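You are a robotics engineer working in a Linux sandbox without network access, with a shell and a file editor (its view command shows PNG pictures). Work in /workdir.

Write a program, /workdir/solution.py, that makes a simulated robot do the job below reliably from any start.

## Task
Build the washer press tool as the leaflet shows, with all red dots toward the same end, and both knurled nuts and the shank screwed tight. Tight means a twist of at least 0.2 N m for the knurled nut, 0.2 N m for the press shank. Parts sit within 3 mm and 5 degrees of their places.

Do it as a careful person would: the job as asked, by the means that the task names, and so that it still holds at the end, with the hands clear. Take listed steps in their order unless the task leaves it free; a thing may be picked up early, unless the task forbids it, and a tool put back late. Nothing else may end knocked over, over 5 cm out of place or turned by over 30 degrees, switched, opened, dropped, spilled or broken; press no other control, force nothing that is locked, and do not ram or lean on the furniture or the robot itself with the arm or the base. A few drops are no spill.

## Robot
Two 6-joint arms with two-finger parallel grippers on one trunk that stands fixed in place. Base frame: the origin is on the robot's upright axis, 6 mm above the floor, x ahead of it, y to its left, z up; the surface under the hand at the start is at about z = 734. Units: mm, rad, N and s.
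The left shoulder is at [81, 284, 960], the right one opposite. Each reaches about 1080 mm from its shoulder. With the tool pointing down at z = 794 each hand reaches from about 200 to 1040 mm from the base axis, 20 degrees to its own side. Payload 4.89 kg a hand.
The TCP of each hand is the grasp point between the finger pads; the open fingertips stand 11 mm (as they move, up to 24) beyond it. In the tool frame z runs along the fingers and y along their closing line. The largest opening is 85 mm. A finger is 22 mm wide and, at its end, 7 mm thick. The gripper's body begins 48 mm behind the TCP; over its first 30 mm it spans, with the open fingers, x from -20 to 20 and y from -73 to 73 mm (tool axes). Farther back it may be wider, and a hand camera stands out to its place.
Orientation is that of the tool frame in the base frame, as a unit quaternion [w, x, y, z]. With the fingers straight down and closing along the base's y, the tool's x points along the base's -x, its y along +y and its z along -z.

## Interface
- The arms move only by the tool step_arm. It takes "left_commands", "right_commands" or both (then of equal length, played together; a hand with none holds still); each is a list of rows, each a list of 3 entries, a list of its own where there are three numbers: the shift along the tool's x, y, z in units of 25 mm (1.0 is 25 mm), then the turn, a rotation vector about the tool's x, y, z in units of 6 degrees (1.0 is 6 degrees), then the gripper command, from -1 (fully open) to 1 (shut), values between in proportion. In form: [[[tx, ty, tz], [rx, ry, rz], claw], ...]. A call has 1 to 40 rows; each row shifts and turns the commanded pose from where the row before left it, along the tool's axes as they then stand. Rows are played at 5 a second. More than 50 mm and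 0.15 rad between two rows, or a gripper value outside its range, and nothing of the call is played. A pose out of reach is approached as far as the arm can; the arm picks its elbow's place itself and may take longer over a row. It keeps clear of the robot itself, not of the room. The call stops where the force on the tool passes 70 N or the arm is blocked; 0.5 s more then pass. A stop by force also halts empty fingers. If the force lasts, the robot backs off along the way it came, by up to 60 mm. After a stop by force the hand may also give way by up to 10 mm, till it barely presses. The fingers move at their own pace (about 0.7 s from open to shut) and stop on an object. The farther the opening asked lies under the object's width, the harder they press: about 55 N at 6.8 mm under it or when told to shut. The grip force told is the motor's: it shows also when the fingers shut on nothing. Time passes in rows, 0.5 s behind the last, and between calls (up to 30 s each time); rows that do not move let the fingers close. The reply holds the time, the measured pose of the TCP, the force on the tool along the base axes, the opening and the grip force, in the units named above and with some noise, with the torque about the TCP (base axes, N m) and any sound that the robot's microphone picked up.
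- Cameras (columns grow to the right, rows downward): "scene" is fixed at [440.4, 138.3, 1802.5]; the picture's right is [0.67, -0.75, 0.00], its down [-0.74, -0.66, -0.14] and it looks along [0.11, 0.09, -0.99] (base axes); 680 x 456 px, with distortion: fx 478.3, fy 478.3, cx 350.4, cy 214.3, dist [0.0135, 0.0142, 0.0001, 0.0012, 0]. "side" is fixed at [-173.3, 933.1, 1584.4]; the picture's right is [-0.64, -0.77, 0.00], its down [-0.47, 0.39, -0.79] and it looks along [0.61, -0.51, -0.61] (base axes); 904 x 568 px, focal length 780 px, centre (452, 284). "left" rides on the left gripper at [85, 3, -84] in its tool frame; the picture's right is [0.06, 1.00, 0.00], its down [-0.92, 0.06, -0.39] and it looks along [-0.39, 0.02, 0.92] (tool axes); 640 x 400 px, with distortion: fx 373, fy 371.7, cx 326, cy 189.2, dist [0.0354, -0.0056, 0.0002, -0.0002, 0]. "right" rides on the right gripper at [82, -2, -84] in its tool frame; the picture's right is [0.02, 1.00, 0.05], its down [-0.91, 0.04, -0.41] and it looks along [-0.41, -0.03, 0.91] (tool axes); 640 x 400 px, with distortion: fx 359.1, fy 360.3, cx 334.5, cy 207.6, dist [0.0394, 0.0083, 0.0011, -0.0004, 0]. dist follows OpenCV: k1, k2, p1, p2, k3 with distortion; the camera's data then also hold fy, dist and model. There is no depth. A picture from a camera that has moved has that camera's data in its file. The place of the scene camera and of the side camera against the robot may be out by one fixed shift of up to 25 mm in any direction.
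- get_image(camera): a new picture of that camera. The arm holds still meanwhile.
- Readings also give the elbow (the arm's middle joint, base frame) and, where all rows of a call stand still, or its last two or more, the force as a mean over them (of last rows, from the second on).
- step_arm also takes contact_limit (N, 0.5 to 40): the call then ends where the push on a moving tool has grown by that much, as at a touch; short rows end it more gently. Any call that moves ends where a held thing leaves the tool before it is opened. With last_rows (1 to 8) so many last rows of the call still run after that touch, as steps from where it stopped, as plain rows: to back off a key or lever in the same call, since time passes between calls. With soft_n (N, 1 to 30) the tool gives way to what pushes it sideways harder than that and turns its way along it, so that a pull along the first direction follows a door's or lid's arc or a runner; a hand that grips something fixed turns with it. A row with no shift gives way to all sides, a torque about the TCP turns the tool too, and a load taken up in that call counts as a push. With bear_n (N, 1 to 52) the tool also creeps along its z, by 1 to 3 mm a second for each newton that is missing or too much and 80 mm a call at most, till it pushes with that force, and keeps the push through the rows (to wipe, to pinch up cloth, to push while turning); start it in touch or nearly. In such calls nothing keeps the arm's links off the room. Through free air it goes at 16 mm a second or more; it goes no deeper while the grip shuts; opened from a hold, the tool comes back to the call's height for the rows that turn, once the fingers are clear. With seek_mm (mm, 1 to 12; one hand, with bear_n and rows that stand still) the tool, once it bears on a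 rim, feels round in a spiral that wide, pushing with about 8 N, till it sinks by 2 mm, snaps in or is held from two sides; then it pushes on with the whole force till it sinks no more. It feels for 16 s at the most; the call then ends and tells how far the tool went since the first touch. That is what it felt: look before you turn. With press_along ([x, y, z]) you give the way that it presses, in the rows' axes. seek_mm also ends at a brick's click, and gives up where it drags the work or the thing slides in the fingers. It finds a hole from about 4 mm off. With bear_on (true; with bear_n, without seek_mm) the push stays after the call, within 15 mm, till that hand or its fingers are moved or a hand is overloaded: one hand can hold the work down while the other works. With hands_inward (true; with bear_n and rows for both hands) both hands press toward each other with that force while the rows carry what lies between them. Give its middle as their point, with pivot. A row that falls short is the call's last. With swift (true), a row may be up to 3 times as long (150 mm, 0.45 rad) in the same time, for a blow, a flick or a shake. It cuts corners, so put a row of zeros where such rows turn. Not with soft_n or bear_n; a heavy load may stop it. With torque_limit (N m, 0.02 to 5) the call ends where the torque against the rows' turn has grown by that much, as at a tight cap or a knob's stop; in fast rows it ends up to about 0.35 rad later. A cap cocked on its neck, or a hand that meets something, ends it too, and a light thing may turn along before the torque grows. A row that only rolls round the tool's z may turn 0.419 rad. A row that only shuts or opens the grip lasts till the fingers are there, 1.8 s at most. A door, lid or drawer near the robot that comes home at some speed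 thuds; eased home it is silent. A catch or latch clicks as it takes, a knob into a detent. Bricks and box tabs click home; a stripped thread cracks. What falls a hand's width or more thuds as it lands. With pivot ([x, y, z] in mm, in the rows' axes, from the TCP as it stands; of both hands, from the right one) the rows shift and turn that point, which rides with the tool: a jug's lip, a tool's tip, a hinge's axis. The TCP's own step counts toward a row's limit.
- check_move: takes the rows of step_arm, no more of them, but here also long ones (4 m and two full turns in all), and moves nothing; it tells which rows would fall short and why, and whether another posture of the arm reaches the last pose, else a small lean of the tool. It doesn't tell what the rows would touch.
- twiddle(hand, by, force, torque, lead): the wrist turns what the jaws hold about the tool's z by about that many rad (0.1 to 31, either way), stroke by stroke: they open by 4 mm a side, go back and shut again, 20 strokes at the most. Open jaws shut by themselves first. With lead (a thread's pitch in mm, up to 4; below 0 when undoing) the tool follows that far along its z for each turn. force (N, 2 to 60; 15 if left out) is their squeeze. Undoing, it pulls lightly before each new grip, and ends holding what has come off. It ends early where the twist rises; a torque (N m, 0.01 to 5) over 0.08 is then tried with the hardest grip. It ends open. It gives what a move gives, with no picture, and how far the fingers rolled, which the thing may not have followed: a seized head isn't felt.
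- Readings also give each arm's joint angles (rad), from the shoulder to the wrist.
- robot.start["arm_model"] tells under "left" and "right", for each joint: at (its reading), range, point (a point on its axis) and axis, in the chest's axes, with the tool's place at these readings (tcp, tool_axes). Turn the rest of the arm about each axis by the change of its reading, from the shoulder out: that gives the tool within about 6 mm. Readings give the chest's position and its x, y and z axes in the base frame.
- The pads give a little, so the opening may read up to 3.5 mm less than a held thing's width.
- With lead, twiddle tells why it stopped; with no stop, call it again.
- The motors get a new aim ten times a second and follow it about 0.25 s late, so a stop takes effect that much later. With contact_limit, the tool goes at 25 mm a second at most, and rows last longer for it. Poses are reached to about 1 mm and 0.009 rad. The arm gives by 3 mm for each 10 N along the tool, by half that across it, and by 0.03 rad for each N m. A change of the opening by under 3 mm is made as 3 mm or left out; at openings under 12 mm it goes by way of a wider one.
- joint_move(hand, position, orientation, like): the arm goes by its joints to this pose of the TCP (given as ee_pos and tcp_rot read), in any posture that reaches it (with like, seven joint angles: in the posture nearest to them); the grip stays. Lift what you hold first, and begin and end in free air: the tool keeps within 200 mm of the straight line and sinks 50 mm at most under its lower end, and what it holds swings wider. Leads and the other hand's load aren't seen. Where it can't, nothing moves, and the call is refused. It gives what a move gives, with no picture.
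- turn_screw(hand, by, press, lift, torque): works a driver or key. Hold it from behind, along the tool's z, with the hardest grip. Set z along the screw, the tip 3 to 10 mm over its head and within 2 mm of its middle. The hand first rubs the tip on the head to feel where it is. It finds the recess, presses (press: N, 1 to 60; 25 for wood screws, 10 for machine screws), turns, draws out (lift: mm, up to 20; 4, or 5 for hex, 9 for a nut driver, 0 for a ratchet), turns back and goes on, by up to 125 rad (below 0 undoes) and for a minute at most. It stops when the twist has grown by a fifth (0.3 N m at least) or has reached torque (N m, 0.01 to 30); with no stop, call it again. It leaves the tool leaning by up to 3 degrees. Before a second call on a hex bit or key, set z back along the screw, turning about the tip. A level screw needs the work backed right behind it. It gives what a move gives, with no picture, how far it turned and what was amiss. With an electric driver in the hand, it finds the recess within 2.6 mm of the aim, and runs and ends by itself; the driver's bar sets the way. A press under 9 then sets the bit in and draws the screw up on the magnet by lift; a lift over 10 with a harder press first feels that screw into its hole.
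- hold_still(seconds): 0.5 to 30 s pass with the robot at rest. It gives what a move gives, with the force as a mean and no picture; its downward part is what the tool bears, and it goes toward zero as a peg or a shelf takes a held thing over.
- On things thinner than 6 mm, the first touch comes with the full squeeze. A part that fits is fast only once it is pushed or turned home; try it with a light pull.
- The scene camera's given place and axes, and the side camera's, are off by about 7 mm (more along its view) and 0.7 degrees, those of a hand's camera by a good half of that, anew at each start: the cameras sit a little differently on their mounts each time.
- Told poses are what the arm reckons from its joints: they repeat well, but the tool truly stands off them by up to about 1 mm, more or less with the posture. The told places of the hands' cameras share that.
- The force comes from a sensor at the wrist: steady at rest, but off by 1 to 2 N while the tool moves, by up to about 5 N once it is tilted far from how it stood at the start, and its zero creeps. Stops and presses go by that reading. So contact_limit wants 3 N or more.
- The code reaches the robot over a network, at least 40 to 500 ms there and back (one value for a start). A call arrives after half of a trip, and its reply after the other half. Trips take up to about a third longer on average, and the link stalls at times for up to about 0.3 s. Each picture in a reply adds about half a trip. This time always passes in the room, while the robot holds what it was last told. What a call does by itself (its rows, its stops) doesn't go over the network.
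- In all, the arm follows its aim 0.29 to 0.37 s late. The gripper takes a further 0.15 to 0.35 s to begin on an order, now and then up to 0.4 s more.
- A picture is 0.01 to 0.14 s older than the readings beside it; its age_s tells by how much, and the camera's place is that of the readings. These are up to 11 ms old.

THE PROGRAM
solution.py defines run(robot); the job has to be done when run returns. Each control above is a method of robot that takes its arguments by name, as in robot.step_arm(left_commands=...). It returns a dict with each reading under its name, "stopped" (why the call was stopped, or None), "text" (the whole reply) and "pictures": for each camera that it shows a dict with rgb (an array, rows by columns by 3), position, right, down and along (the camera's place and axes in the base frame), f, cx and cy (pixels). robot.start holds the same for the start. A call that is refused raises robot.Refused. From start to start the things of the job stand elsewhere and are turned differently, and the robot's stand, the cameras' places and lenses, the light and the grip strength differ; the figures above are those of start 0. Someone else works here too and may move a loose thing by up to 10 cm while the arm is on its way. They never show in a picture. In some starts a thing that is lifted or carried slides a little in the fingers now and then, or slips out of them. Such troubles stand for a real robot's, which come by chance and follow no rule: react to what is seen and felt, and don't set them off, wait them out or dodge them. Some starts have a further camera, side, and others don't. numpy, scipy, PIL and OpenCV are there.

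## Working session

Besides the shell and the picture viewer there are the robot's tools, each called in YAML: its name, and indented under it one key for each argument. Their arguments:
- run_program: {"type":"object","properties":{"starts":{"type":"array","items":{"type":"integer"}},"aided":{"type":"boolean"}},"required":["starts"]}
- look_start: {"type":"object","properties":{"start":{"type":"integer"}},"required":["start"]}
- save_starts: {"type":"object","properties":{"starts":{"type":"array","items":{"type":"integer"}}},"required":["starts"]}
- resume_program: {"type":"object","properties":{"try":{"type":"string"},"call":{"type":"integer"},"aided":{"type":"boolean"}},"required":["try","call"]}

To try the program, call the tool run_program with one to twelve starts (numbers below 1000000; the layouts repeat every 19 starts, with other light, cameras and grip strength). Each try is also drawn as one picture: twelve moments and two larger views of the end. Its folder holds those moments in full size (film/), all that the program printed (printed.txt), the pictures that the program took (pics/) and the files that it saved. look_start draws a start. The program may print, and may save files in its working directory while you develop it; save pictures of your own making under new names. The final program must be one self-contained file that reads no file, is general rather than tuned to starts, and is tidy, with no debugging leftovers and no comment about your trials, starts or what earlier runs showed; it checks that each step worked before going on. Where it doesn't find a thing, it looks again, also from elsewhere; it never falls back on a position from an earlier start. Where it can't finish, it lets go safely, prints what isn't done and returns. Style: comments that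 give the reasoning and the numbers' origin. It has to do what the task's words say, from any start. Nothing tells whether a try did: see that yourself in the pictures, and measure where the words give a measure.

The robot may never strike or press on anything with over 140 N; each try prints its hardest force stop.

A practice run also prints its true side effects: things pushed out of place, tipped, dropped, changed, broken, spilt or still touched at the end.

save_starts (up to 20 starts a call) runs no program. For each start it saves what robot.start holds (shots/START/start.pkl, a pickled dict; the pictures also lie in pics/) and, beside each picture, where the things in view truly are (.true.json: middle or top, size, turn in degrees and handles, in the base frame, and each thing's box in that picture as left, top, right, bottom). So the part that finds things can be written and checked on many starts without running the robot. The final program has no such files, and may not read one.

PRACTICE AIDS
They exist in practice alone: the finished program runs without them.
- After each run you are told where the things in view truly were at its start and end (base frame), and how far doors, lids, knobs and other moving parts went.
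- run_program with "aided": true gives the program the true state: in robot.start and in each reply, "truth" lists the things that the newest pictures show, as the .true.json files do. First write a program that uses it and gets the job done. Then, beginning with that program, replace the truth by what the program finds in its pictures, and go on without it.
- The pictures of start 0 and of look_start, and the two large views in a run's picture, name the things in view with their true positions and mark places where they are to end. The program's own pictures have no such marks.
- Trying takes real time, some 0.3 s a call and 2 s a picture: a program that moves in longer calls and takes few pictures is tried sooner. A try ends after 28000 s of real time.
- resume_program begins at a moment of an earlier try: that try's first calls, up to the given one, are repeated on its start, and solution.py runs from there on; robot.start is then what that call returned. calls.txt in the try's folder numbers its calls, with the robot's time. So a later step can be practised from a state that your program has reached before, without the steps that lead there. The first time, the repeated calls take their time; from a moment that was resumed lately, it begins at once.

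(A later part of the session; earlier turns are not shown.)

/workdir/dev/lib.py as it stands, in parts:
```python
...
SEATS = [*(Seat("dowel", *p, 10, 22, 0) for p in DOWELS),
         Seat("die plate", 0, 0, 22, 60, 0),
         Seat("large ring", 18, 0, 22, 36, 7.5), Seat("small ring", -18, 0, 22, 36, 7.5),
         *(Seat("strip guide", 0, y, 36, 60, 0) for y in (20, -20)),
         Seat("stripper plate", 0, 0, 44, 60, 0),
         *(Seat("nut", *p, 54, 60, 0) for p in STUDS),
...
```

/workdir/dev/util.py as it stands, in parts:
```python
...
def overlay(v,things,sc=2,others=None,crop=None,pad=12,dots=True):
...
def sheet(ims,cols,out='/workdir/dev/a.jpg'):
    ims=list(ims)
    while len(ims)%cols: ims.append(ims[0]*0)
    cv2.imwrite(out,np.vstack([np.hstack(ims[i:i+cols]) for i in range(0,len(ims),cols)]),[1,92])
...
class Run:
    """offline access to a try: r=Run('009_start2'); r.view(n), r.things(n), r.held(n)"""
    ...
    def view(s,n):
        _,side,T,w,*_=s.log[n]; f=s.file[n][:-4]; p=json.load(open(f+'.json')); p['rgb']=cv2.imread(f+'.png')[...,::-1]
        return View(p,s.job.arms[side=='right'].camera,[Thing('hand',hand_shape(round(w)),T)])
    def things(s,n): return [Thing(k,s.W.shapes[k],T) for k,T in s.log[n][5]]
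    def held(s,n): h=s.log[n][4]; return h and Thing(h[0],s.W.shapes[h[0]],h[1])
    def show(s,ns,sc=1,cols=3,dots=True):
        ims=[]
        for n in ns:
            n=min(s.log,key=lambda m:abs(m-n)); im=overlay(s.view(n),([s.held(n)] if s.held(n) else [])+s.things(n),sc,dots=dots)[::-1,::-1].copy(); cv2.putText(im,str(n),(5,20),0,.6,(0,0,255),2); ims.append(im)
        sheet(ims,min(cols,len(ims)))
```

```bash
cd /workdir && awk '$1>=335 && $1<=362' runs/013_start0/log.txt | cut -c1-300; for s in 0 4 5 6 11 12 3 1; do echo "== $s"; grep -n -A14 -E "take (nut|shank)" runs/013_start$s/log.txt | grep -E "above|touch|seek|twiddl|take" | cut -d- -f2- | cut -c1-260 | head -14; done
```

```text
335 750   # step_arm {'bear_n': 10, 'seek_mm': 3} | the right tool went since the first touch: [1.7, 2.7, -0.1]
337 752 load now [ 0.01 -0.04  0.4 ] 0.09 0.51
337 752 bolster [ 0.56 -0.24 -0.16] 1.32 0.78
341 760 above [ 0.22  0.8  10.02] entry 6.16 [0.  0.3 0.6]
342 762 touch [0.4  0.68 7.62]
343 780   # step_arm {'bear_n': 10, 'seek_mm': 3} | the right tool went since the first touch: [1.1, 2.2, 0.0]
345 781 load now [ 0.01 -0.29  0.15] 0.06 0.51
345 781 bolster [2.17 1.63 0.03] -0.86 0.76
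348 787 above [-0.39  2.02  9.3 ] entry 6.16 [0.  0.4 0.2]
349 788 touch [-0.67  1.8   8.3 ]
350 806   # step_arm {'bear_n': 10, 'seek_mm': 3} | the right tool went since the first touch: [0.7, 2.0, 0.0]
352 808 load now [ 0.01 -0.16  0.84] 0.02 0.49
352 808 bolster [ 2.01  2.44 -0.33] -0.24 0.77
355 814 above [0.56 0.02 8.63] entry 6.16 [2.5 0.5 1.5]
356 816 touch [0.58 0.06 8.63]
357 834   # step_arm {'bear_n': 10, 'seek_mm': 3} | the right tool went since the first touch: [1.6, 2.4, 0.0]
359 835 load now [-0.01 -0.13  0.56] -0.05 0.52
359 835 bolster [2.   1.63 0.42] -0.31 0.76
362 842 above [-0.02  0.95  9.11] entry 6.16 [3.8 0.  2.4]
== 0
162.42  740.44] tilt 0.0 lean 0.0
333 731 above [0.5  0.6  9.86] entry 6.16 [-0.4  0.4  0.3]
334 733 touch [0.42 0.3  7.36]
335 750   # step_arm {'bear_n': 10, 'seek_mm': 3} | the right tool went since the first touch: [1.7, 2.7, -0.1]
341 760 above [ 0.22  0.8  10.02] entry 6.16 [0.  0.3 0.6]
342 762 touch [0.4  0.68 7.62]
343 780   # step_arm {'bear_n': 10, 'seek_mm': 3} | the right tool went since the first touch: [1.1, 2.2, 0.0]
174:400 974 take nut right cost 0.31 at [522.71 138.38 740.53] tilt 0.0 lean 0.0
411 995 above [-0.44 -0.22  9.88] entry 6.16 [-0.1  0.4  0.3]
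412 996 touch [-0.21 -0.5   7.78]
413 1014   # step_arm {'bear_n': 10, 'seek_mm': 3} | the right tool went since the first touch: [2.5, -2.8, -0.1]
418 1022 above [ 0.71 -0.73  9.14] entry 6.16 [ 4.2  4.6 -0.2]
419 1024 touch [ 1.01 -0.85  7.94]
420 1042   # step_arm {'bear_n': 10, 'seek_mm': 3} | the right tool went since the first touch: [-0.4, 0.9, 0.0]
== 4
311.7   737.83] tilt 0.0 lean 0.0
321 747 above [-0.73  0.29 10.96] entry 6.19 [0.1 0.3 0.4]
322 749 touch [-0.48  0.12  8.76]
323 766   # step_arm {'bear_n': 10, 'seek_mm': 3} | the right tool went since the first touch: [0.8, 3.3, -0.4]
329 776 above [ 1.4  -0.74 10.1 ] entry 6.19 [ 0.   0.5 -0.2]
330 779 touch [ 0.93 -0.19  8.3 ]
331 796   # step_arm {'bear_n': 10, 'seek_mm': 3} | the right tool went since the first touch: [0.6, 2.9, -0.2]
151:363 908 take nut left cost 0.31 at [740.34  23.33 802.54] tilt 0.0 lean 0.0
377 935 above [ 0.82 -0.25 10.1 ] entry 6.19 [-2.1  1.4 -0.1]
378 938 touch [ 0.32 -0.69  8.8 ]
379 955   # step_arm {'bear_n': 10, 'seek_mm': 3} | the left tool went since the first touch: [3.3, 0.9, -0.5]
384 963 above [ 0.93 -0.44  8.91] entry 6.19 [-0.7 -1.   2.7]
385 965 touch [ 0.96 -0.52  9.21]
386 983   # step_arm {'bear_n': 10, 'seek_mm': 3} | the left tool went since the first touch: [2.3, -1.6, 0.0]
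== 5
150:383 852 take nut right cost 0.31 at [604.53  93.74 749.  ] tilt 0.0 lean 0.0
395 876 above [-0.19  0.12  8.75] entry 5.79 [1.  0.  1.1]
396 877 touch [-0.41 -0.06  6.75]
397 883   # step_arm {'bear_n': 10, 'seek_mm': 3} | the right tool went since the first touch: [0.3, -0.1, 0.0] stopped in row 5 (right hand): it sank and bears again, or is held from two sides; the commanded pose is now the measured one
398 949   # twiddle {'hand': 'right', 'by': 31, 'lead': 1.25, 'torque': 0.35} | fingers rolled: 18.326 strokes: 7
398 949 twiddled [-0.04  0.46  4.76] [0.36 0.77] 31.7
399 1022   # twiddle {'hand': 'right', 'by': 31, 'lead': 1.25, 'torque': 0.35} | fingers rolled: 14.713 strokes: 7 stopped: the twist at the wrist rose to the torque asked for
399 1022 twiddled [-0.4   0.19  2.45] [ 0.47 -0.01] 31.7
314.5   761.69] tilt 0.0 lean 7.5
318.64  761.01] tilt 0.0 lean 0.0
447 1119 above [ 0.41 -0.39  9.81] entry 5.79 [0.1 0.4 1.1]
448 1121 touch [ 0.14 -0.46  7.31]
449 1139   # step_arm {'bear_n': 10, 'seek_mm': 3} | the right tool went since the first touch: [-2.1, -2.7, -0.2]
455 1148 above [-0.06 -1.38  9.05] entry 5.79 [-5.9  2.2  0.3]
== 6
110.94  746.89] tilt 0.0 lean 0.0
355 626 above [0.2  0.15 9.13] entry 6.18 [ 0.1 -0.4 -2.6]
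356 627 touch [0.2  0.15 9.13]
357 633   # step_arm {'bear_n': 10, 'seek_mm': 3} | the right tool went since the first touch: [-0.2, -0.1, 0.0] stops so far: 1, the hardest at 72 N stopped in row 5 (right hand): it sank and bears again, or is held from two sides; the commanded pose is now t
358 698   # twiddle {'hand': 'right', 'by': 31, 'lead': 1.25, 'torque': 0.35} | stops so far: 1, the hardest at 72 N fingers rolled: 18.326 strokes: 7
358 698 twiddled [0.57 0.55 5.53] [-0.21  0.07] 32.8
359 762   # twiddle {'hand': 'right', 'by': 31, 'lead': 1.25, 'torque': 0.35} | stops so far: 1, the hardest at 72 N fingers rolled: 15.708 strokes: 6
359 762 twiddled [0.99 0.14 2.53] [0.23 0.5 ] 32.8
360 806   # twiddle {'hand': 'right', 'by': 31, 'lead': 1.25, 'torque': 0.35} | stops so far: 1, the hardest at 72 N fingers rolled: 4.625 strokes: 5 stopped: the twist at the wrist rose to the torque asked for
360 806 twiddled [-6.78 -0.37  3.03] [ 0.07 -0.63] 33.2
283.47  747.87] tilt 0.0 lean 0.0
241.9   746.86] tilt 0.0 lean 0.0
423 909 above [0.06 0.46 9.92] entry 6.18 [-0.7 -0.2  0.4]
424 910 touch [0.02 0.15 8.82]
== 11
112.98  757.77] tilt 0.0 lean 0.0
343 628 above [-0.39 -0.23  9.72] entry 6.23 [-0.2  0.7  0.3]
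344 630 touch [-0.18 -0.84  8.62]
345 647   # step_arm {'bear_n': 10, 'seek_mm': 3} | the left tool went since the first touch: [0.1, 0.5, -0.2]
350 653 above [-0.65 -0.51  8.61] entry 6.23 [-9.1  8.   6. ]
351 655 touch [-0.57 -0.42  8.6 ]
352 660   # step_arm {'bear_n': 10, 'seek_mm': 3} | the left tool went since the first touch: [-0.5, 0.5, -0.1] stopped in row 5 (left hand): it sank and bears again, or is held from two sides; the commanded pose is now the measured one
353 726   # twiddle {'hand': 'left', 'by': 31, 'lead': 1.25, 'torque': 0.35} | fingers rolled: 18.326 strokes: 7
112.56  756.36] tilt 0.0 lean 0.0
379 839 above [ 0.62  0.4  10.23] entry 6.23 [0.3 0.3 0.3]
380 840 touch [-0.17  0.09  7.13]
381 847   # step_arm {'bear_n': 10, 'seek_mm': 3} | the left tool went since the first touch: [-0.2, 0.1, 0.0] stopped in row 5 (left hand): it sank and bears again, or is held from two sides; the commanded pose is now the measured one
382 913   # twiddle {'hand': 'left', 'by': 31, 'lead': 1.25, 'torque': 0.35} | fingers rolled: 18.326 strokes: 7
382 913 twiddled [-0.23  1.09  3.53] [0.16 0.44] 33.9
== 12
316.24  742.93] tilt 0.0 lean 0.0
355 717 above [ 0.1  -0.22  8.39] entry 5.61 [ 0.   0.7 -1.5]
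356 718 touch [ 0.1  -0.22  8.39]
357 724   # step_arm {'bear_n': 10, 'seek_mm': 3} | the right tool went since the first touch: [-0.3, -0.3, -0.2] stopped in row 5 (right hand): it sank and bears again, or is held from two sides; the commanded pose is now the measured one
358 789   # twiddle {'hand': 'right', 'by': 31, 'lead': 1.25, 'torque': 0.35} | fingers rolled: 18.326 strokes: 7
358 789 twiddled [ 1.32 -0.33  5.39] [-1.15 -0.08] 31.6
359 852   # twiddle {'hand': 'right', 'by': 31, 'lead': 1.25, 'torque': 0.35} | fingers rolled: 15.708 strokes: 6
359 852 twiddled [ 1.26 -0.21  1.9 ] [-1.12  0.33] 31.3
360 902   # twiddle {'hand': 'right', 'by': 31, 'lead': 1.25, 'torque': 0.35} | fingers rolled: 8.098 strokes: 5 stopped: it turns too hard, or the strokes slip, at about 0.34 N m
360 902 twiddled [0.9  0.45 1.1 ] [-1.08  0.51] 30.7
159:372 932 take nut left cost 0.31 at [839.35  38.14 743.71] tilt 0.0 lean 0.0
384 951 above [-0.08 -0.47  9.81] entry 5.61 [-0.6  0.5  0.6]
385 952 touch [-0.4  -0.77  8.61]
386 959   # step_arm {'bear_n': 10, 'seek_mm': 3} | the left tool went since the first touch: [-0.3, 0.0, -0.1] stopped in row 5 (left hand): it sank and bears again, or is held from two sides; the commanded pose is now the measured one
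== 3
346.48  751.97] tilt 0.0 lean 7.5
111.59  739.4 ] tilt 0.0 lean 0.0
379 743 above [-0.22 -0.4  10.23] entry 5.86 [ 0.8 -0.1 -0.5]
380 745 touch [-0.34 -0.65  8.73]
381 752   # step_arm {'bear_n': 10, 'seek_mm': 3} | the left tool went since the first touch: [-0.1, 0.1, 0.0] stopped in row 5 (left hand): it sank and bears again, or is held from two sides; the commanded pose is now the measured one
382 819   # twiddle {'hand': 'left', 'by': 31, 'lead': 1.25, 'torque': 0.35} | fingers rolled: 18.326 strokes: 7
382 819 twiddled [ 0.16 -1.33  4.73] [ 0.34 -0.4 ] 32.0
383 883   # twiddle {'hand': 'left', 'by': 31, 'lead': 1.25, 'torque': 0.35} | fingers rolled: 15.708 strokes: 6
383 883 twiddled [ 0.19 -1.14  3.04] [0.15 0.27] 32.0
384 931   # twiddle {'hand': 'left', 'by': 31, 'lead': 1.25, 'torque': 0.35} | fingers rolled: 6.615 strokes: 5 stopped: the twist at the wrist rose to the torque asked for
384 931 twiddled [-0.1  -0.46  1.64] [-0.18  0.92] 32.0
== 1
340.33  763.3 ] tilt 0.0 lean 0.0
367 705 above [ 0.16 -0.16 10.09] entry 6.17 [ 0.8  0.3 -0.1]
368 706 touch [ 0.04 -0.23  8.29]
369 711   # step_arm {'bear_n': 10, 'seek_mm': 3} | the right tool went since the first touch: [0.9, 0.3, -0.1] stopped in row 5 (right hand): it sank and bears again, or is held from two sides; the commanded pose is now the measured one
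370 775   # twiddle {'hand': 'right', 'by': 31, 'lead': 1.25, 'torque': 0.35} | fingers rolled: 18.326 strokes: 7
370 775 twiddled [0.57 0.4  4.29] [-0.65  0.46] 34.4
371 836   # twiddle {'hand': 'right', 'by': 31, 'lead': 1.25, 'torque': 0.35} | fingers rolled: 15.708 strokes: 6
371 836 twiddled [0.79 0.04 1.09] [0.33 0.51] 34.4
372 878   # twiddle {'hand': 'right', 'by': 31, 'lead': 1.25, 'torque': 0.35} | fingers rolled: 3.159 strokes: 5 stopped: the twist at the wrist rose to the torque asked for
372 878 twiddled [-0.2   0.9   0.79] [-0.47 -0.17] 33.6
147.89  751.1 ] tilt 0.0 lean 0.0
396 920 above [ 0.12 -0.63 10.23] entry 6.17 [-0.2  0.6  1. ]
397 922 touch [-0.1  -0.67  8.13]
398 926   # step_arm {'bear_n': 10, 'seek_mm': 3} | the right tool went since the first touch: [-0.8, -0.2, 0.0] stopped in row 5 (right hand): it sank and bears again, or is held from two sides; the commanded pose is now the measured one
```

```bash
cd /workdir && awk '$1>=305 && $1<=336' runs/013_start0/log.txt | cut -c1-300; sed -n 330,345p runs/013_start0/calls.txt | cut -c1-250; cat > dev/q.py <<'E'
from util import *
r=Run('013_start0'); print([n for n in r.log if 320<n<400])
ims=[]
for n in (331,337,345,352,359,366,373,380):
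    n=min(r.log,key=lambda m:abs(m-n)); ims.append(overlay(r.view(n),[r.held(n)]+r.things(n),crop=380,pad=35,dots=n==331)[::-1,::-1])
sheet(ims,4)
E
cd dev && OMP_NUM_THREADS=1 timeout 200 python3 q.py
```

```text
306 671 above [-0.51  0.25 19.91] entry 16.43 [-0.3 -0.4 -2.9]
308 677 end [-0.41  0.16 -0.29] [-1.6  0.2  5.2]
314 689 bolster [-0.14 -0.29  0.06] -0.07 0.73
314 689 measure stripper plate [ 0.39  0.22 -0.3 ] [0.83 0.83 0.4  0.25 0.21 0.21]
314 689 SEATED stripper plate [ 0.39  0.22 -0.3 ] [ 0.   -0.01 -0.22] 0.83
314 689 saved 7 cpu 60.9
319 705 measure nut [-0.19 -0.29  0.55] [0.62 0.45]
319 705 take nut right cost 0.31 at [ 540.11 -162.42  740.44] tilt 0.0 lean 0.0
324 712 last look [-0.02 -0.04  0.19] 0.58
326 718 gripped -0.2 [-0.3  0.6  1.2]
327 718 load [ 0.    0.07 27.79] [-0.18 -0.86 -0.  ] 0.47
330 726 load now [ 0.01 -0.4  -0.16] 0.07 0.5
330 726 bolster [ 0.52  0.82 -0.16] 0.2 0.75
333 731 above [0.5  0.6  9.86] entry 6.16 [-0.4  0.4  0.3]
334 733 touch [0.42 0.3  7.36]
335 750   # step_arm {'bear_n': 10, 'seek_mm': 3} | the right tool went since the first touch: [1.7, 2.7, -0.1]
330 726.0 s get_image
331 727.8 s step_arm
332 729.4 s step_arm
333 731.1 s step_arm
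334 732.8 s step_arm
335 750.5 s step_arm
336 752.4 s step_arm
337 752.8 s get_image
338 754.7 s step_arm
339 756.3 s step_arm
340 758.0 s step_arm
341 759.6 s step_arm
342 762.0 s step_arm
343 779.6 s step_arm
344 781.4 s step_arm
345 781.8 s get_image
[324, 327, 330, 337, 345, 352, 359, 366, 373, 380, 390, 398]
```

View /workdir/dev/a.jpg

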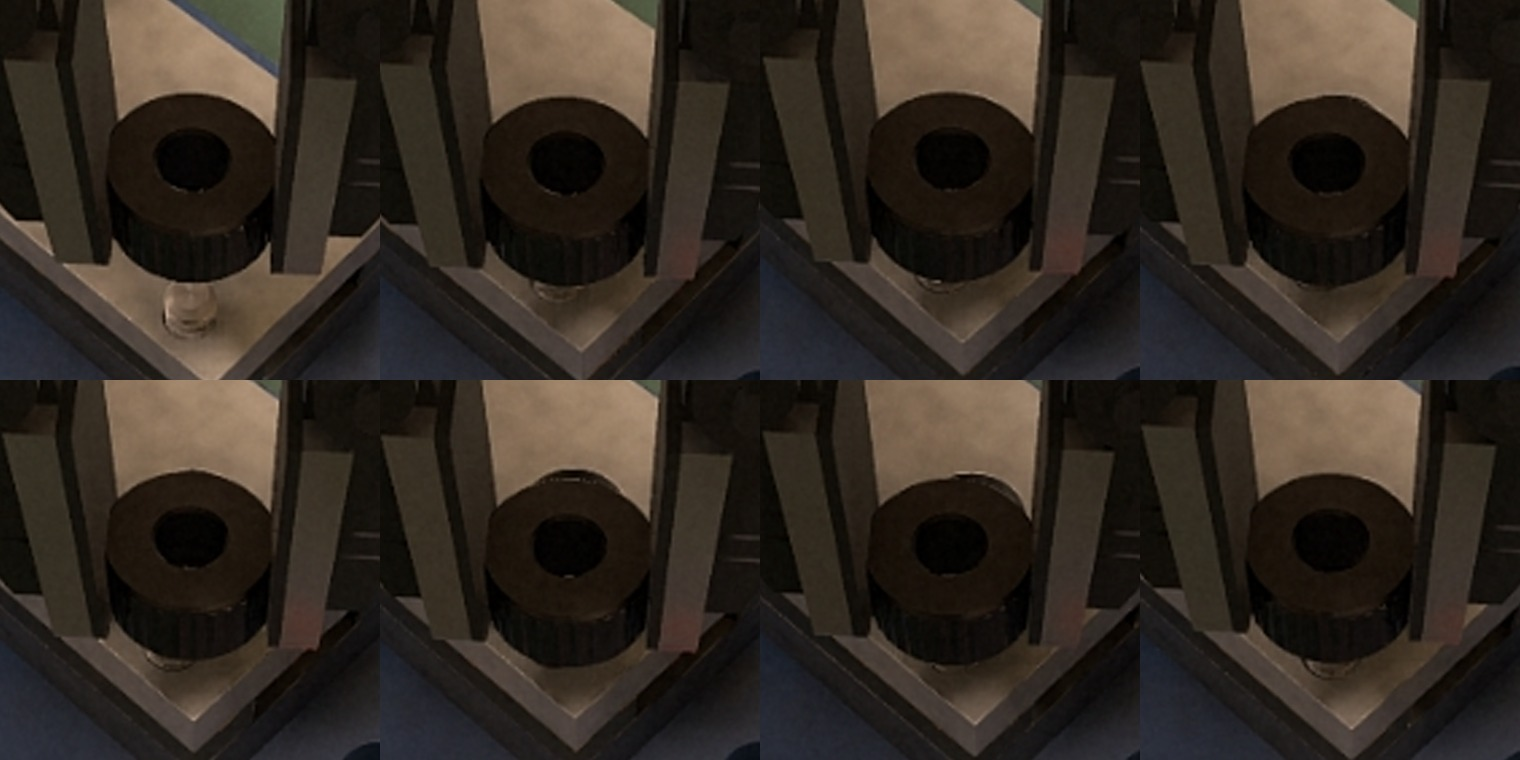

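```bash
cd /workdir; awk '$1>=384 && $1<=425' runs/013_start12/log.txt | cut -c1-220; echo; echo ==6; awk '$1>=360 && $1<=440' runs/013_start6/log.txt | cut -c1-220;  grep -n "72 N" runs/013_start6/log.txt | head -1 | cut -c1-400
```

```text
384 951 above [-0.08 -0.47  9.81] entry 5.61 [-0.6  0.5  0.6]
385 952 touch [-0.4  -0.77  8.61]
386 959   # step_arm {'bear_n': 10, 'seek_mm': 3} | the left tool went since the first touch: [-0.3, 0.0, -0.1] stopped in row 5 (left hand): it sank and bears again, or is held from two sides; the commanded pose is now 
387 1025   # twiddle {'hand': 'left', 'by': 31, 'lead': 1.25, 'torque': 0.35} | fingers rolled: 18.326 strokes: 7
387 1025 twiddled [0.38 2.04 6.73] [-0.83  0.67] 31.6
388 1088   # twiddle {'hand': 'left', 'by': 31, 'lead': 1.25, 'torque': 0.35} | fingers rolled: 15.708 strokes: 6
388 1088 twiddled [0.48 1.74 4.92] [-0.53  0.25] 31.6
389 1136   # twiddle {'hand': 'left', 'by': 31, 'lead': 1.25, 'torque': 0.35} | fingers rolled: 6.737 strokes: 5 stopped: the twist at the wrist rose to the torque asked for
389 1136 twiddled [-0.38 -0.29  4.4 ] [-0.44  0.03] 31.6
390 1198   # twiddle {'hand': 'left', 'by': -12, 'lead': -1.25} | fingers rolled: -12.008 strokes: 6
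390 1198 twiddled [0.61 0.57 7.32] [-0.63 -0.26] 31.3
391 1200 MISHAP the nut did not run down its thread
392 1202   # step_arm {} | stopped in row 3 (left hand): the held thing left the tool; the commanded pose is now the measured one
392 1202 MISHAP the left hand did not arrive: stopped in row 3 (left hand): the held thing left the tool; the commanded pose is now the measured one
405 1225 bolster [-1.3   0.43 -0.1 ] 0.74 0.7
405 1225 found nut [716.61 182.55 794.89] [-0.  0.  1.] 0.63
405 1225 searched near [717.08 178.44 876.71] missing []
409 1234 measure nut [ 0.06 -0.22  0.57] [0.6 0.4]
409 1234 take nut left cost 0.6 at [716.67 182.33 795.46] tilt 0.0 lean 0.0
412 1238 last look [-0.09  0.22  0.21] 0.58
414 1243 gripped -0.27 [0.2 0.  0.2]
415 1243 load [ 0.1  -0.09 26.95] [-0.39  0.17 -0.  ] 0.51
416 1245   # step_arm {'contact_limit': 25} | stopped in row 6 (left hand): the held thing left the tool; the commanded pose is now the measured one
416 1245 MISHAP the nut did not come along

==6
360 806   # twiddle {'hand': 'right', 'by': 31, 'lead': 1.25, 'torque': 0.35} | stops so far: 1, the hardest at 72 N fingers rolled: 4.625 strokes: 5 stopped: the twist at the wrist rose to the torque asked for
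360 806 twiddled [-6.78 -0.37  3.03] [ 0.07 -0.63] 33.2
367 817 bolster [-0.86  1.49  0.64] -1.06 0.16
379 835 bolster [11.84 -2.45  0.05] -23.87 0.81
383 844 measure nut [-0.55  0.05  0.71] [0.64 0.64 0.63]
383 844 SEATED nut [-0.55  0.05  0.71] [ 0. -0. -0.] 0.64
383 844 saved 8 cpu 118.67
387 849 measure nut [-0.51  0.03  1.87] [0.7  0.48]
387 849 take nut right cost 0.46 at [ 709.3  -283.47  747.87] tilt 0.0 lean 0.0
390 853 last look [-0.42 -0.93 -0.05] 0.64
392 857 gripped -8.26 [ 0.2 -0.2  1. ]
392 857 MISHAP the fingers closed to 14 mm, which is not the nut's width
397 866 measure nut [-0.17  1.38 -0.77] [0.12 0.12]
397 866 MISHAP the nut is no longer where it was
409 886 bolster [ 0.11 -0.15 -0.22] 0.0 0.82
409 886 measure spring [-0.04  0.16 -0.2 ] [0.77]
409 886 measure pillar [ 0.17 -0.2  -0.32] [0.59]
409 886 measure pillar [ 0.21 -0.06 -0.7 ] [0.64]
409 886 found nut [ 645.41 -241.75  745.8 ] [ 0. -0.  1.] 0.76
409 886 searched near [ 709.3  -283.47  747.87] missing []
413 894 measure nut [-0.18 -0.15  1.06] [0.68 0.47]
413 894 take nut right cost 0.32 at [ 645.23 -241.9   746.86] tilt 0.0 lean 0.0
416 897 last look [-0.5  -0.01  0.06] 0.56
418 902 gripped -0.66 [-0.4 -0.3  0.5]
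419 902 load [ 0.15  0.25 27.4 ] [0.14 0.34 0.  ] 0.5
422 908 load now [-0.01 -0.05  0.18] -0.13 0.54
422 908 bolster [-0.07  0.29  0.26] 0.03 0.75
423 909 above [0.06 0.46 9.92] entry 6.18 [-0.7 -0.2  0.4]
424 910 touch [0.02 0.15 8.82]
425 916   # step_arm {'bear_n': 10, 'seek_mm': 3} | the right tool went since the first touch: [-0.2, 0.0, 0.0] stops so far: 1, the hardest at 72 N stopped in row 5 (right hand): it sank and bears again, or is held from
426 982   # twiddle {'hand': 'right', 'by': 31, 'lead': 1.25, 'torque': 0.35} | stops so far: 1, the hardest at 72 N fingers rolled: 18.326 strokes: 7
426 982 twiddled [0.7  0.48 5.41] [0.49 0.38] 32.8
427 1047   # twiddle {'hand': 'right', 'by': 31, 'lead': 1.25, 'torque': 0.35} | stops so far: 1, the hardest at 72 N fingers rolled: 15.708 strokes: 6
427 1047 twiddled [-0.1   0.73  2.21] [0.29 0.28] 32.8
428 1084   # twiddle {'hand': 'right', 'by': 31, 'lead': 1.25, 'torque': 0.35} | stops so far: 1, the hardest at 72 N fingers rolled: 3.979 strokes: 4 stopped: the twist at the wrist rose to the torque asked for
428 1084 twiddled [0.15 0.19 2.22] [ 0.68 -0.03] 32.8
435 1095 bolster [-2.37  1.74  0.13] -4.55 0.81
435 1095 measure nut [-0.28  0.01  0.24] [0.64 0.63 0.64]
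435 1095 SEATED nut [-0.28  0.01  0.24] [ 0.   -0.   -0.04] 0.64
435 1095 saved 9 cpu 121.54
439 1104 measure pillar [-0.11  0.24  0.6 ] [0.54]
439 1104 take pillar right cost 0.02 at [ 710.22 -415.65  807.64] tilt 0.0 lean 0.0
35:159 284   # step_arm {'bear_n': 52, 'soft_n': 1.5, 'press_along': [0.0005161440041771655, 0.0019325391784307821, 0.9999979994418442]} | stops so far: 1, the hardest at 72 N stopped in row 8 (left hand): the force on the tool passed its limit at 72 N (the readings are from after the stop); the commanded pose is now the measured one
```

```bash
cd /workdir && awk '$1>=505 && $1<=600' runs/013_start1/log.txt | cut -c1-220; for s in 5 6 11; do echo == $s; grep -A22 "take punch plate" runs/013_start$s/log.txt | cut -c1-200 | head -18; done; cat > dev/q.py <<'E'
from util import *
r=Run('013_start1'); print([n for n in r.log if 515<n<570])
r.show([n for n in r.log if 524<n<570][:9],0.8)
E
cd dev && OMP_NUM_THREADS=1 timeout 200 python3 q.py
```

```text
509 1312 measure punch plate [-0.31  0.18 -0.11] [0.79]
509 1312 take punch plate left cost 0.4 at [877.66 259.24 777.39] tilt 0.0 lean 0.0
512 1315 last look [0.03 0.36 0.1 ] 0.76
514 1320 gripped 0.22 [ 0.  -1.  -0.5]
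515 1320 load [ 0.35 -0.17 23.89] [ 0.26 -0.46 -0.  ] 0.7
518 1326 load now [0.03 0.04 0.28] -0.15 0.65
518 1326 bolster [ 0. -0.  0.] -0.0 0.0
530 1346 bolster [ 33.41 -96.34   0.54] -0.19 0.16
530 1346 MISHAP the bolster is no longer in sight
532 1353 load now [-0.   -0.09 -0.02] -0.0 0.67
535 1359 set down punch plate [921.66 467.06 765.99] [ 0.51 -0.12  0.42]
542 1371 measure punch plate [0.67 0.49 0.01] [0.84]
542 1371 take punch plate left cost 0.14 at [922.33 467.55 766.  ] tilt 0.0 lean 0.0
545 1374 last look [-0.26 -0.22  0.13] 0.75
547 1379 gripped 0.22 [ 0.3 -0.3  0.1]
548 1379 load [ 0.34 -0.16 23.78] [ 0.43 -0.03  0.  ] 0.68
551 1386 load now [0.04 0.02 0.55] -0.19 0.64
551 1386 bolster [ 0. -0.  0.] -0.0 0.0
563 1406 bolster [0.82 0.2  0.32] -0.04 0.34
563 1406 MISHAP the bolster is no longer in sight
565 1413 load now [0.04 0.31 0.29] -0.19 0.68
568 1419 set down punch plate [921.89 467.23 766.1 ] [0.75 0.06 0.53]
575 1431 measure punch plate [ 0.43 -0.49 -0.2 ] [0.82]
575 1431 take punch plate left cost 0.2 at [922.32 466.74 765.9 ] tilt 0.0 lean 0.0
580 1436 last look [-0.13  0.41  0.01] 0.76
582 1441 gripped 0.22 [-0.6  0.1  0.3]
583 1441 load [ 0.09  0.01 23.58] [ 0.12 -0.56 -0.  ] 0.69
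586 1448 load now [0.04 0.12 0.31] -0.17 0.65
586 1448 bolster [ 0. -0.  0.] -0.0 0.0
598 1468 bolster [ 34.02 -98.15   0.01] -0.36 0.16
598 1468 MISHAP the bolster is no longer in sight
600 1475 load now [ 0.02 -0.11 -0.12] -0.09 0.67
== 5
571 1552 take punch plate left cost 0.3 at [896.62 328.9  773.92] tilt 0.0 lean 0.0
574 1556 last look [-0.11 -0.13  0.01] 0.77
576 1563 gripped 0.14 [ 0.2 -0.3  2. ]
577 1563 load [-0.35 -0.01 24.35] [0.1  0.15 0.  ] 0.72
580 1572 load now [ 0.01 -0.56 -0.52] -0.06 0.64
580 1572 bolster [-0.7  -0.91  0.24] -0.16 0.65
583 1577 above [-0.15  0.42 35.07] entry 30.89 [ 0.4 -0.3 -4. ]
585 1584 end [-0.09  0.75 -0.43] [ 0.2 -0.6  4.3]
592 1599 bolster [ 0.06 -0.09  0.32] -0.09 0.79
592 1599 measure punch plate [ 0.9   0.31 -0.16] [0.77 0.77 0.77 0.77 0.21 0.23]
592 1599 SEATED punch plate [ 0.9   0.31 -0.16] [ 0.01 -0.    0.26] 0.77
592 1599 saved 14 cpu 70.66
597 1614 measure large punch [-0.49  0.36 -0.28] [0.62]
597 1614 take large punch right cost 0.51 at [ 491.66 -380.    771.72] tilt 0.0 lean 0.0
600 1618 last look [-0.25  0.04  0.17] 0.57
602 1624 gripped -0.27 [ 1.3 -0.1  1.3]
603 1624 load [ 0.2  -0.26 75.01] [ 0.33 -0.17  0.  ] 0.56
606 1632 load now [-0.08  0.39  0.33] -0.14 0.58
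== 6
539 1283 take punch plate right cost 11.97 at [871.95  75.23 769.14] tilt 22.08 lean 15.43
544 1290 last look [-0.    0.25  0.04] 0.78
546 1294 gripped -0.3 [ 0.5 -0.4  0. ]
547 1294 load [-24.65   0.09  45.61] [0.33 0.23 0.08] 0.8
550 1305 load now [ 0.18 -0.11  0.06] 0.57 0.73
550 1305 bolster [-0.38  0.02  0.05] 0.07 0.66
552 1308 above [-0.15  0.36 36.6 ] entry 32.96 [ 0.1  0.1 -2.7]
554 1313 end [-0.16 -0.27 -0.09] [ 0.  -0.3  3.3]
561 1326 bolster [ 0.41  0.15 -0.13] -0.03 0.79
561 1326 measure punch plate [-0.17 -0.22 -0.1 ] [0.75 0.75 0.75 0.27 0.25 0.25]
561 1326 SEATED punch plate [-0.17 -0.22 -0.1 ] [ 0.  -0.   0.3] 0.75
561 1326 saved 14 cpu 130.68
565 1334 measure large punch [-0.14 -0.14 -0.48] [0.64]
565 1334 take large punch right cost 0.16 at [ 518.33 -514.95  769.83] tilt 0.0 lean 0.0
568 1337 last look [-0.01  0.26  0.12] 0.58
570 1341 gripped -0.43 [-0.4  0.1  0.3]
571 1341 load [ 0.16  0.32 78.6 ] [-0.12  0.19 -0.  ] 0.57
574 1349 load now [-0.23  0.03  0.23] -0.42 0.54
== 11
493 1196 take punch plate left cost 5.04 at [819.61 195.76 770.78] tilt 0.0 lean 0.0
498 1202 last look [ 0.01 -0.11  0.02] 0.75
500 1207 gripped -0.49 [0.2 0.7 0.7]
501 1207 load [-0.38  0.06 49.73] [-0.19 -0.22 -0.  ] 0.75
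504 1213 load now [ 0.09 -0.14  0.61] 0.36 0.66
504 1213 bolster [ 0.58  0.8  -0.16] 0.18 0.73
505 1215 above [-0.18  0.07 36.99] entry 33.23 [ 0.8  0.4 -5.6]
507 1221 end [0.1  0.15 0.09] [-1.5  0.1  3.8]
514 1233 bolster [ 0.22 -0.04 -0.06] 0.0 0.79
514 1233 measure punch plate [ 0.36 -0.17  0.06] [0.76 0.76 0.76 0.76 0.31 0.31]
514 1233 SEATED punch plate [ 0.36 -0.17  0.06] [0.01 0.   0.12] 0.76
514 1233 saved 14 cpu 65.72
519 1247 measure large punch [-0.6   0.48  0.69] [0.64]
519 1247 take large punch right cost 0.16 at [ 646.64 -240.39  781.14] tilt 0.0 lean 0.0
524 1254 last look [-0.48 -0.06  0.17] 0.64
526 1259 gripped -0.51 [0.6 0.1 1.3]
527 1259 load [ 0.38  0.44 79.06] [ 0.11 -0.38  0.  ] 0.58
530 1265 load now [-0.2  -0.25 -0.11] -0.36 0.68
[518, 520, 522, 524, 526, 528, 530, 532, 540, 542, 545, 548, 551, 553, 555, 557, 559, 561, 563, 565]
```

View /workdir/dev/a.jpg

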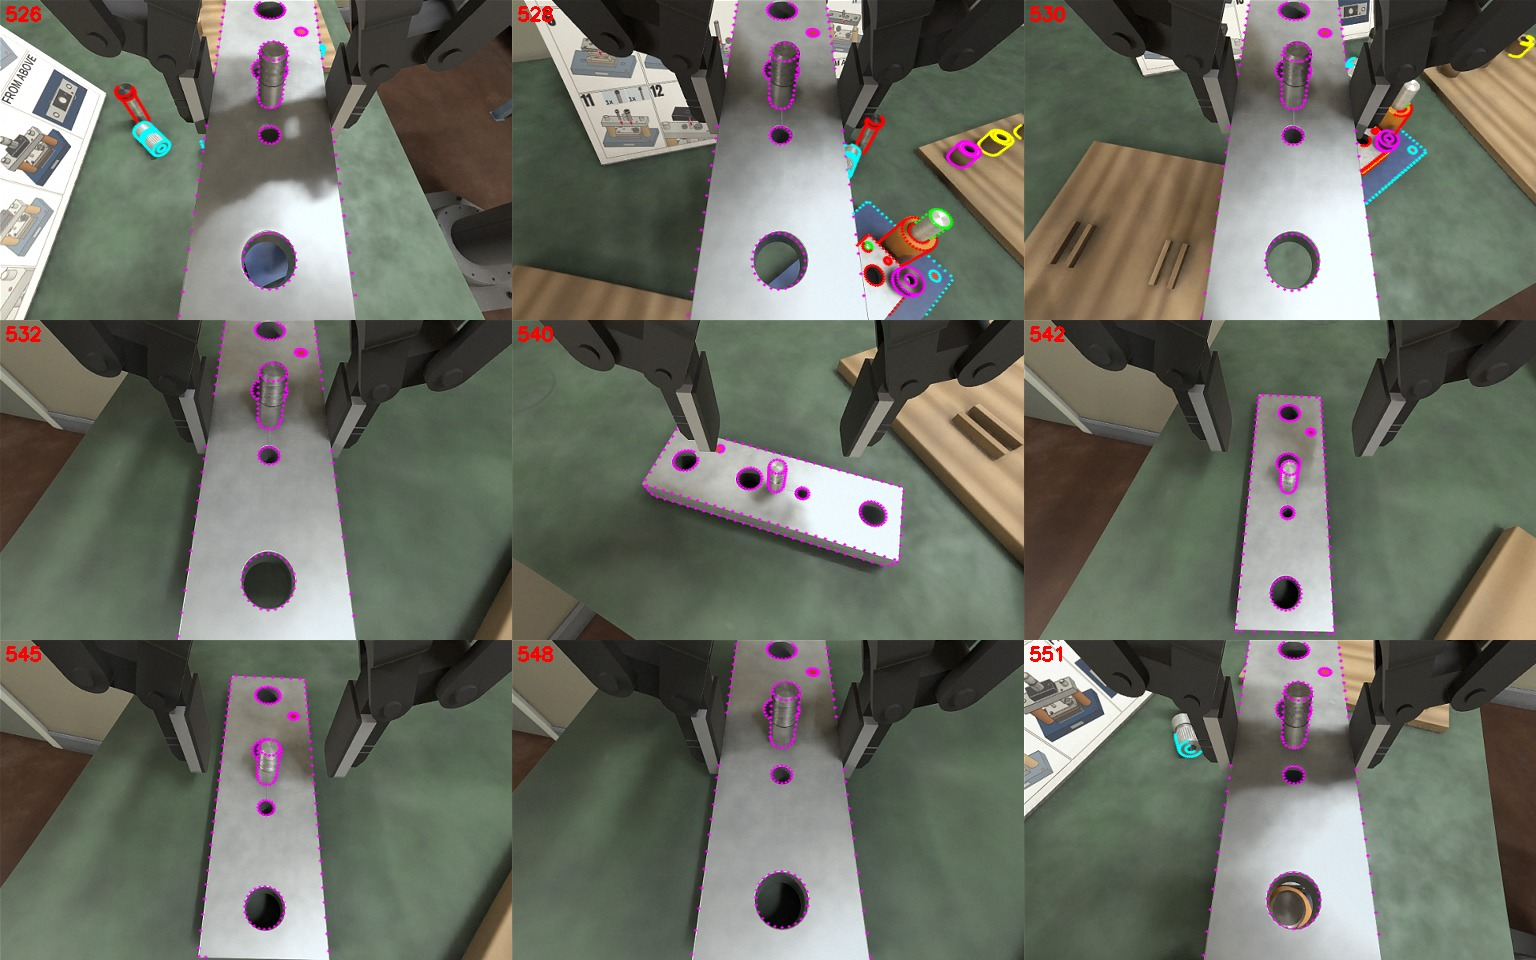

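```bash
cd /workdir && awk '$1>=190 && $1<=310' runs/013_start8/log.txt | cut -c1-220 | head -70; grep -h "SEATED .*ring" runs/013_start*/log.txt runs/012_start*/log.txt| cut -c1-150; cat > dev/q.py <<'E'
from util import *
r=Run('013_start8'); print([n for n in r.log if 280<n<300])
ns=[n for n in r.log if 290<n<297]
W=r.W; seat=SEATS[4]
ims=[]
for n in ns:
    th=r.things(n); t=[t for t in th if t.kind=='small ring'][0]
    for d in (0,1): ims.append(overlay(r.view(n),[t]+[x for x in th if x is not t],crop=380,pad=35,dots=d)[::-1,::-1])
sheet(ims,4)
E
cd dev && OMP_NUM_THREADS=1 timeout 200 python3 q.py
```

```text
193 410 measure die plate [-0.44  0.25 -0.04] [0.81]
193 410 take die plate left cost 5.39 at [852.61 412.99 774.32] tilt 0.0 lean 0.0
197 416 last look [ 0.06  0.17 -0.09] 0.73
199 421 gripped -0.21 [-0.9  0.4  1.9]
200 421 load [ 9.77 -0.45 22.73] [-0.15 -0.31  0.01] 0.71
203 427 load now [-0.    0.28  0.4 ] -0.58 0.59
203 427 load far [0.01 0.28 0.37] -0.56 0.59
203 427 load far [ 0.67  0.23 -0.46] -0.04 0.74
203 427 SLID
203 427 bolster [ 0.38  0.69 -0.3 ] -0.05 0.72
206 433 above [-0.23  0.05 42.41] entry 39.27 [ 0.2 -0.2 -5.5]
208 438 touch [-0.48 -0.47 34.07]
209 440 pushed [ 0.27 -0.13  0.32] [ 0.11 -0.11] [-4.6  1.2 11.9]
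210 441 end [ 0.36 -0.62  0.32] [ 2.1 -0.1  2. ]
216 453 bolster [-0.29 -1.01  0.13] -0.04 0.76
216 453 measure die plate [-0.24  0.03 -0.24] [0.78 0.78 0.78 0.24 0.27 0.26]
216 453 SEATED die plate [-0.24  0.03 -0.24] [ 0.01 -0.   -0.13] 0.78
216 453 saved 2 cpu 51.11
222 469 measure large ring [ 0.07  0.2  -0.81] [0.57]
222 469 take large ring right cost 1.97 at [ 697.49 -236.54  764.97] tilt 0.0 lean 7.5
227 476 last look [-0.26 -0.33 -0.01] 0.13
227 476 MISHAP the large ring has moved
232 485 measure large ring [ 1.44 -0.15 -1.6 ] [0.12]
232 485 MISHAP the large ring is no longer where it was
244 505 measure spring [ 0.19 -0.04 -0.35] [0.74]
244 505 found large ring [ 746.99 -269.05  765.41] [ 0. -0.  1.] 0.64
244 505 searched near [ 697.49 -236.54  764.97] missing []
248 514 measure large ring [ 0.31  0.13 -0.27] [0.6]
248 514 take large ring right cost 1.93 at [ 747.29 -268.92  765.14] tilt 0.0 lean 7.5
253 522 last look [-0.07  0.26 -0.01] 0.5
255 526 gripped -0.3 [-0.3  0.6  0.7]
256 526 load [ 0.41  0.08 33.82] [-0.71 -0.43  0.09] 0.54
259 533 load now [-0.01 -0.06 -0.14] 0.06 0.61
259 533 bolster [-0.86  0.76 -0.65] 0.07 0.66
262 538 above [ 0.34 -0.33 17.88] entry 14.47 [-0.4 -0.3  0.6]
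264 542 end [-0.24  0.08  6.48] [0.6 0.7 1.8]
271 556 bolster [-0.06 -0.11  0.02] 0.01 0.69
271 556 measure large ring [-0.89  0.65 -0.17] [0.57 0.55 0.32 0.3  0.3  0.18]
271 556 SEATED large ring [-0.89  0.65 -0.17] [ 5.24  4.8  -0.06] 0.57
271 556 saved 3 cpu 54.19
275 566 measure small ring [ 0.27  0.15 -0.66] [0.62]
275 566 take small ring right cost 2.74 at [ 934.6  -379.53  752.96] tilt 0.0 lean 7.5
278 570 last look [0.32 0.18 0.01] 0.55
280 575 gripped -0.17 [-0.1 -0.3  0.6]
281 575 load [ 1.    0.11 35.03] [-0.57  0.    0.07] 0.63
284 583 load now [0.02 0.14 0.06] 0.05 0.58
284 583 bolster [0.24 0.11 0.03] -0.05 0.66
286 586 above [ 0.18  0.35 18.86] entry 14.47 [-0.2 -0.2  0.7]
288 590 end [-0.12  0.29  5.86] [-0.2  0.2  0.9]
295 604 bolster [-0.24  0.    0.14] -0.01 0.69
295 604 measure small ring [ 0.04 -0.02 -0.1 ] [0.   0.34 0.31 0.33 0.16 0.23]
295 604 SEATED small ring [0.21 0.83 3.45] [ 0.01 -0.    0.77] 0.34
295 604 measure small ring [-0.31 -0.13 -2.88] [0.29]
295 604 MISHAP the small ring is not in its seat
308 632 bolster [ 0.87 -0.68  0.58] 0.05 0.79
308 632 found small ring [745.72 234.17 788.42] [-0.07  0.97  0.21] 0.51
308 632 searched near [857.8   58.21 779.59] missing []
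214 468 SEATED large ring [ 0.21 -0.13  0.38] [ 0.   -0.01 -0.04] 0.54
241 529 SEATED small ring [-0.13 -0.58  1.02] [ 0.   -0.01 -0.21] 0.6
247 472 SEATED large ring [-0.05 -0.64  0.11] [-0.  0. -0.] 0.68
272 518 SEATED small ring [-0.92 -0.75  1.31] [-11.09  12.82   0.72] 0.41
481 1250 SEATED spring [0.45 0.05 0.21] [ 0.    0.   -0.01] 0.75
504 1298 SEATED spring [-0.09 -0.04 -0.01] [0.   0.   0.01] 0.7
218 411 SEATED large ring [ 0.1   0.47 -0.72] [ 6.43  1.75 -0.14] 0.52
244 456 SEATED small ring [0.92 0.3  0.27] [ 3.13 -9.45  0.58] 0.53
465 1136 SEATED spring [-0.79  0.15 -0.16] [ 0.01  0.   -0.05] 0.73
488 1182 SEATED spring [-0.86 -0.12 -0.29] [0.01 0.   0.01] 0.7
232 469 SEATED large ring [-0.16  0.41  0.67] [ 0.    0.   -0.06] 0.55
257 516 SEATED small ring [ 0.08 -0.66  2.85] [ 0.    0.   -0.06] 0.44
268 542 SEATED small ring [-0.07 -0.25  0.47] [0.   0.   0.01] 0.6
241 479 SEATED large ring [ 1.05 -0.19 -0.68] [ 1.71 -9.53  0.01] 0.53
266 526 SEATED small ring [-0.9  -0.09  0.27] [0.   0.   0.27] 0.54
204 474 SEATED large ring [-0. -0. -0.] [0.01 0.01 0.  ] 0.65
229 530 SEATED small ring [-0.28 -0.05  0.63] [ 0.01  0.01 -0.08] 0.64
241 536 SEATED large ring [ 0.28 -0.26  0.02] [ 2.48 -7.98 -0.62] 0.61
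271 602 SEATED small ring [-0.87 -0.33  1.58] [-9.69 11.02  0.08] 0.37
539 1475 SEATED spring [-0.31  0.23  0.01] [ 0.01 -0.    0.  ] 0.73
566 1536 SEATED spring [0.05 0.63 0.33] [ 0.01 -0.    0.03] 0.7
215 384 SEATED large ring [-0.61  0.29  0.38] [ 0.   -0.   -0.21] 0.67
240 424 SEATED small ring [-0.06  1.38  3.05] [ 0.   -0.   -0.01] 0.38
251 445 SEATED small ring [-0.13  0.96  3.92] [ 0. -0. -0.] 0.39
262 466 SEATED small ring [-0.4  -0.18  0.09] [ 0.   -0.    0.08] 0.63
510 1227 SEATED spring [-0.15  0.36 -0.22] [ 0.   -0.    0.01] 0.66
535 1274 SEATED spring [-0.29  0.38 -0.2 ] [ 0.   -0.    0.01] 0.67
271 556 SEATED large ring [-0.89  0.65 -0.17] [ 5.24  4.8  -0.06] 0.57
295 604 SEATED small ring [0.21 0.83 3.45] [ 0.01 -0.    0.77] 0.34
[281, 284, 293, 295, 298]
```

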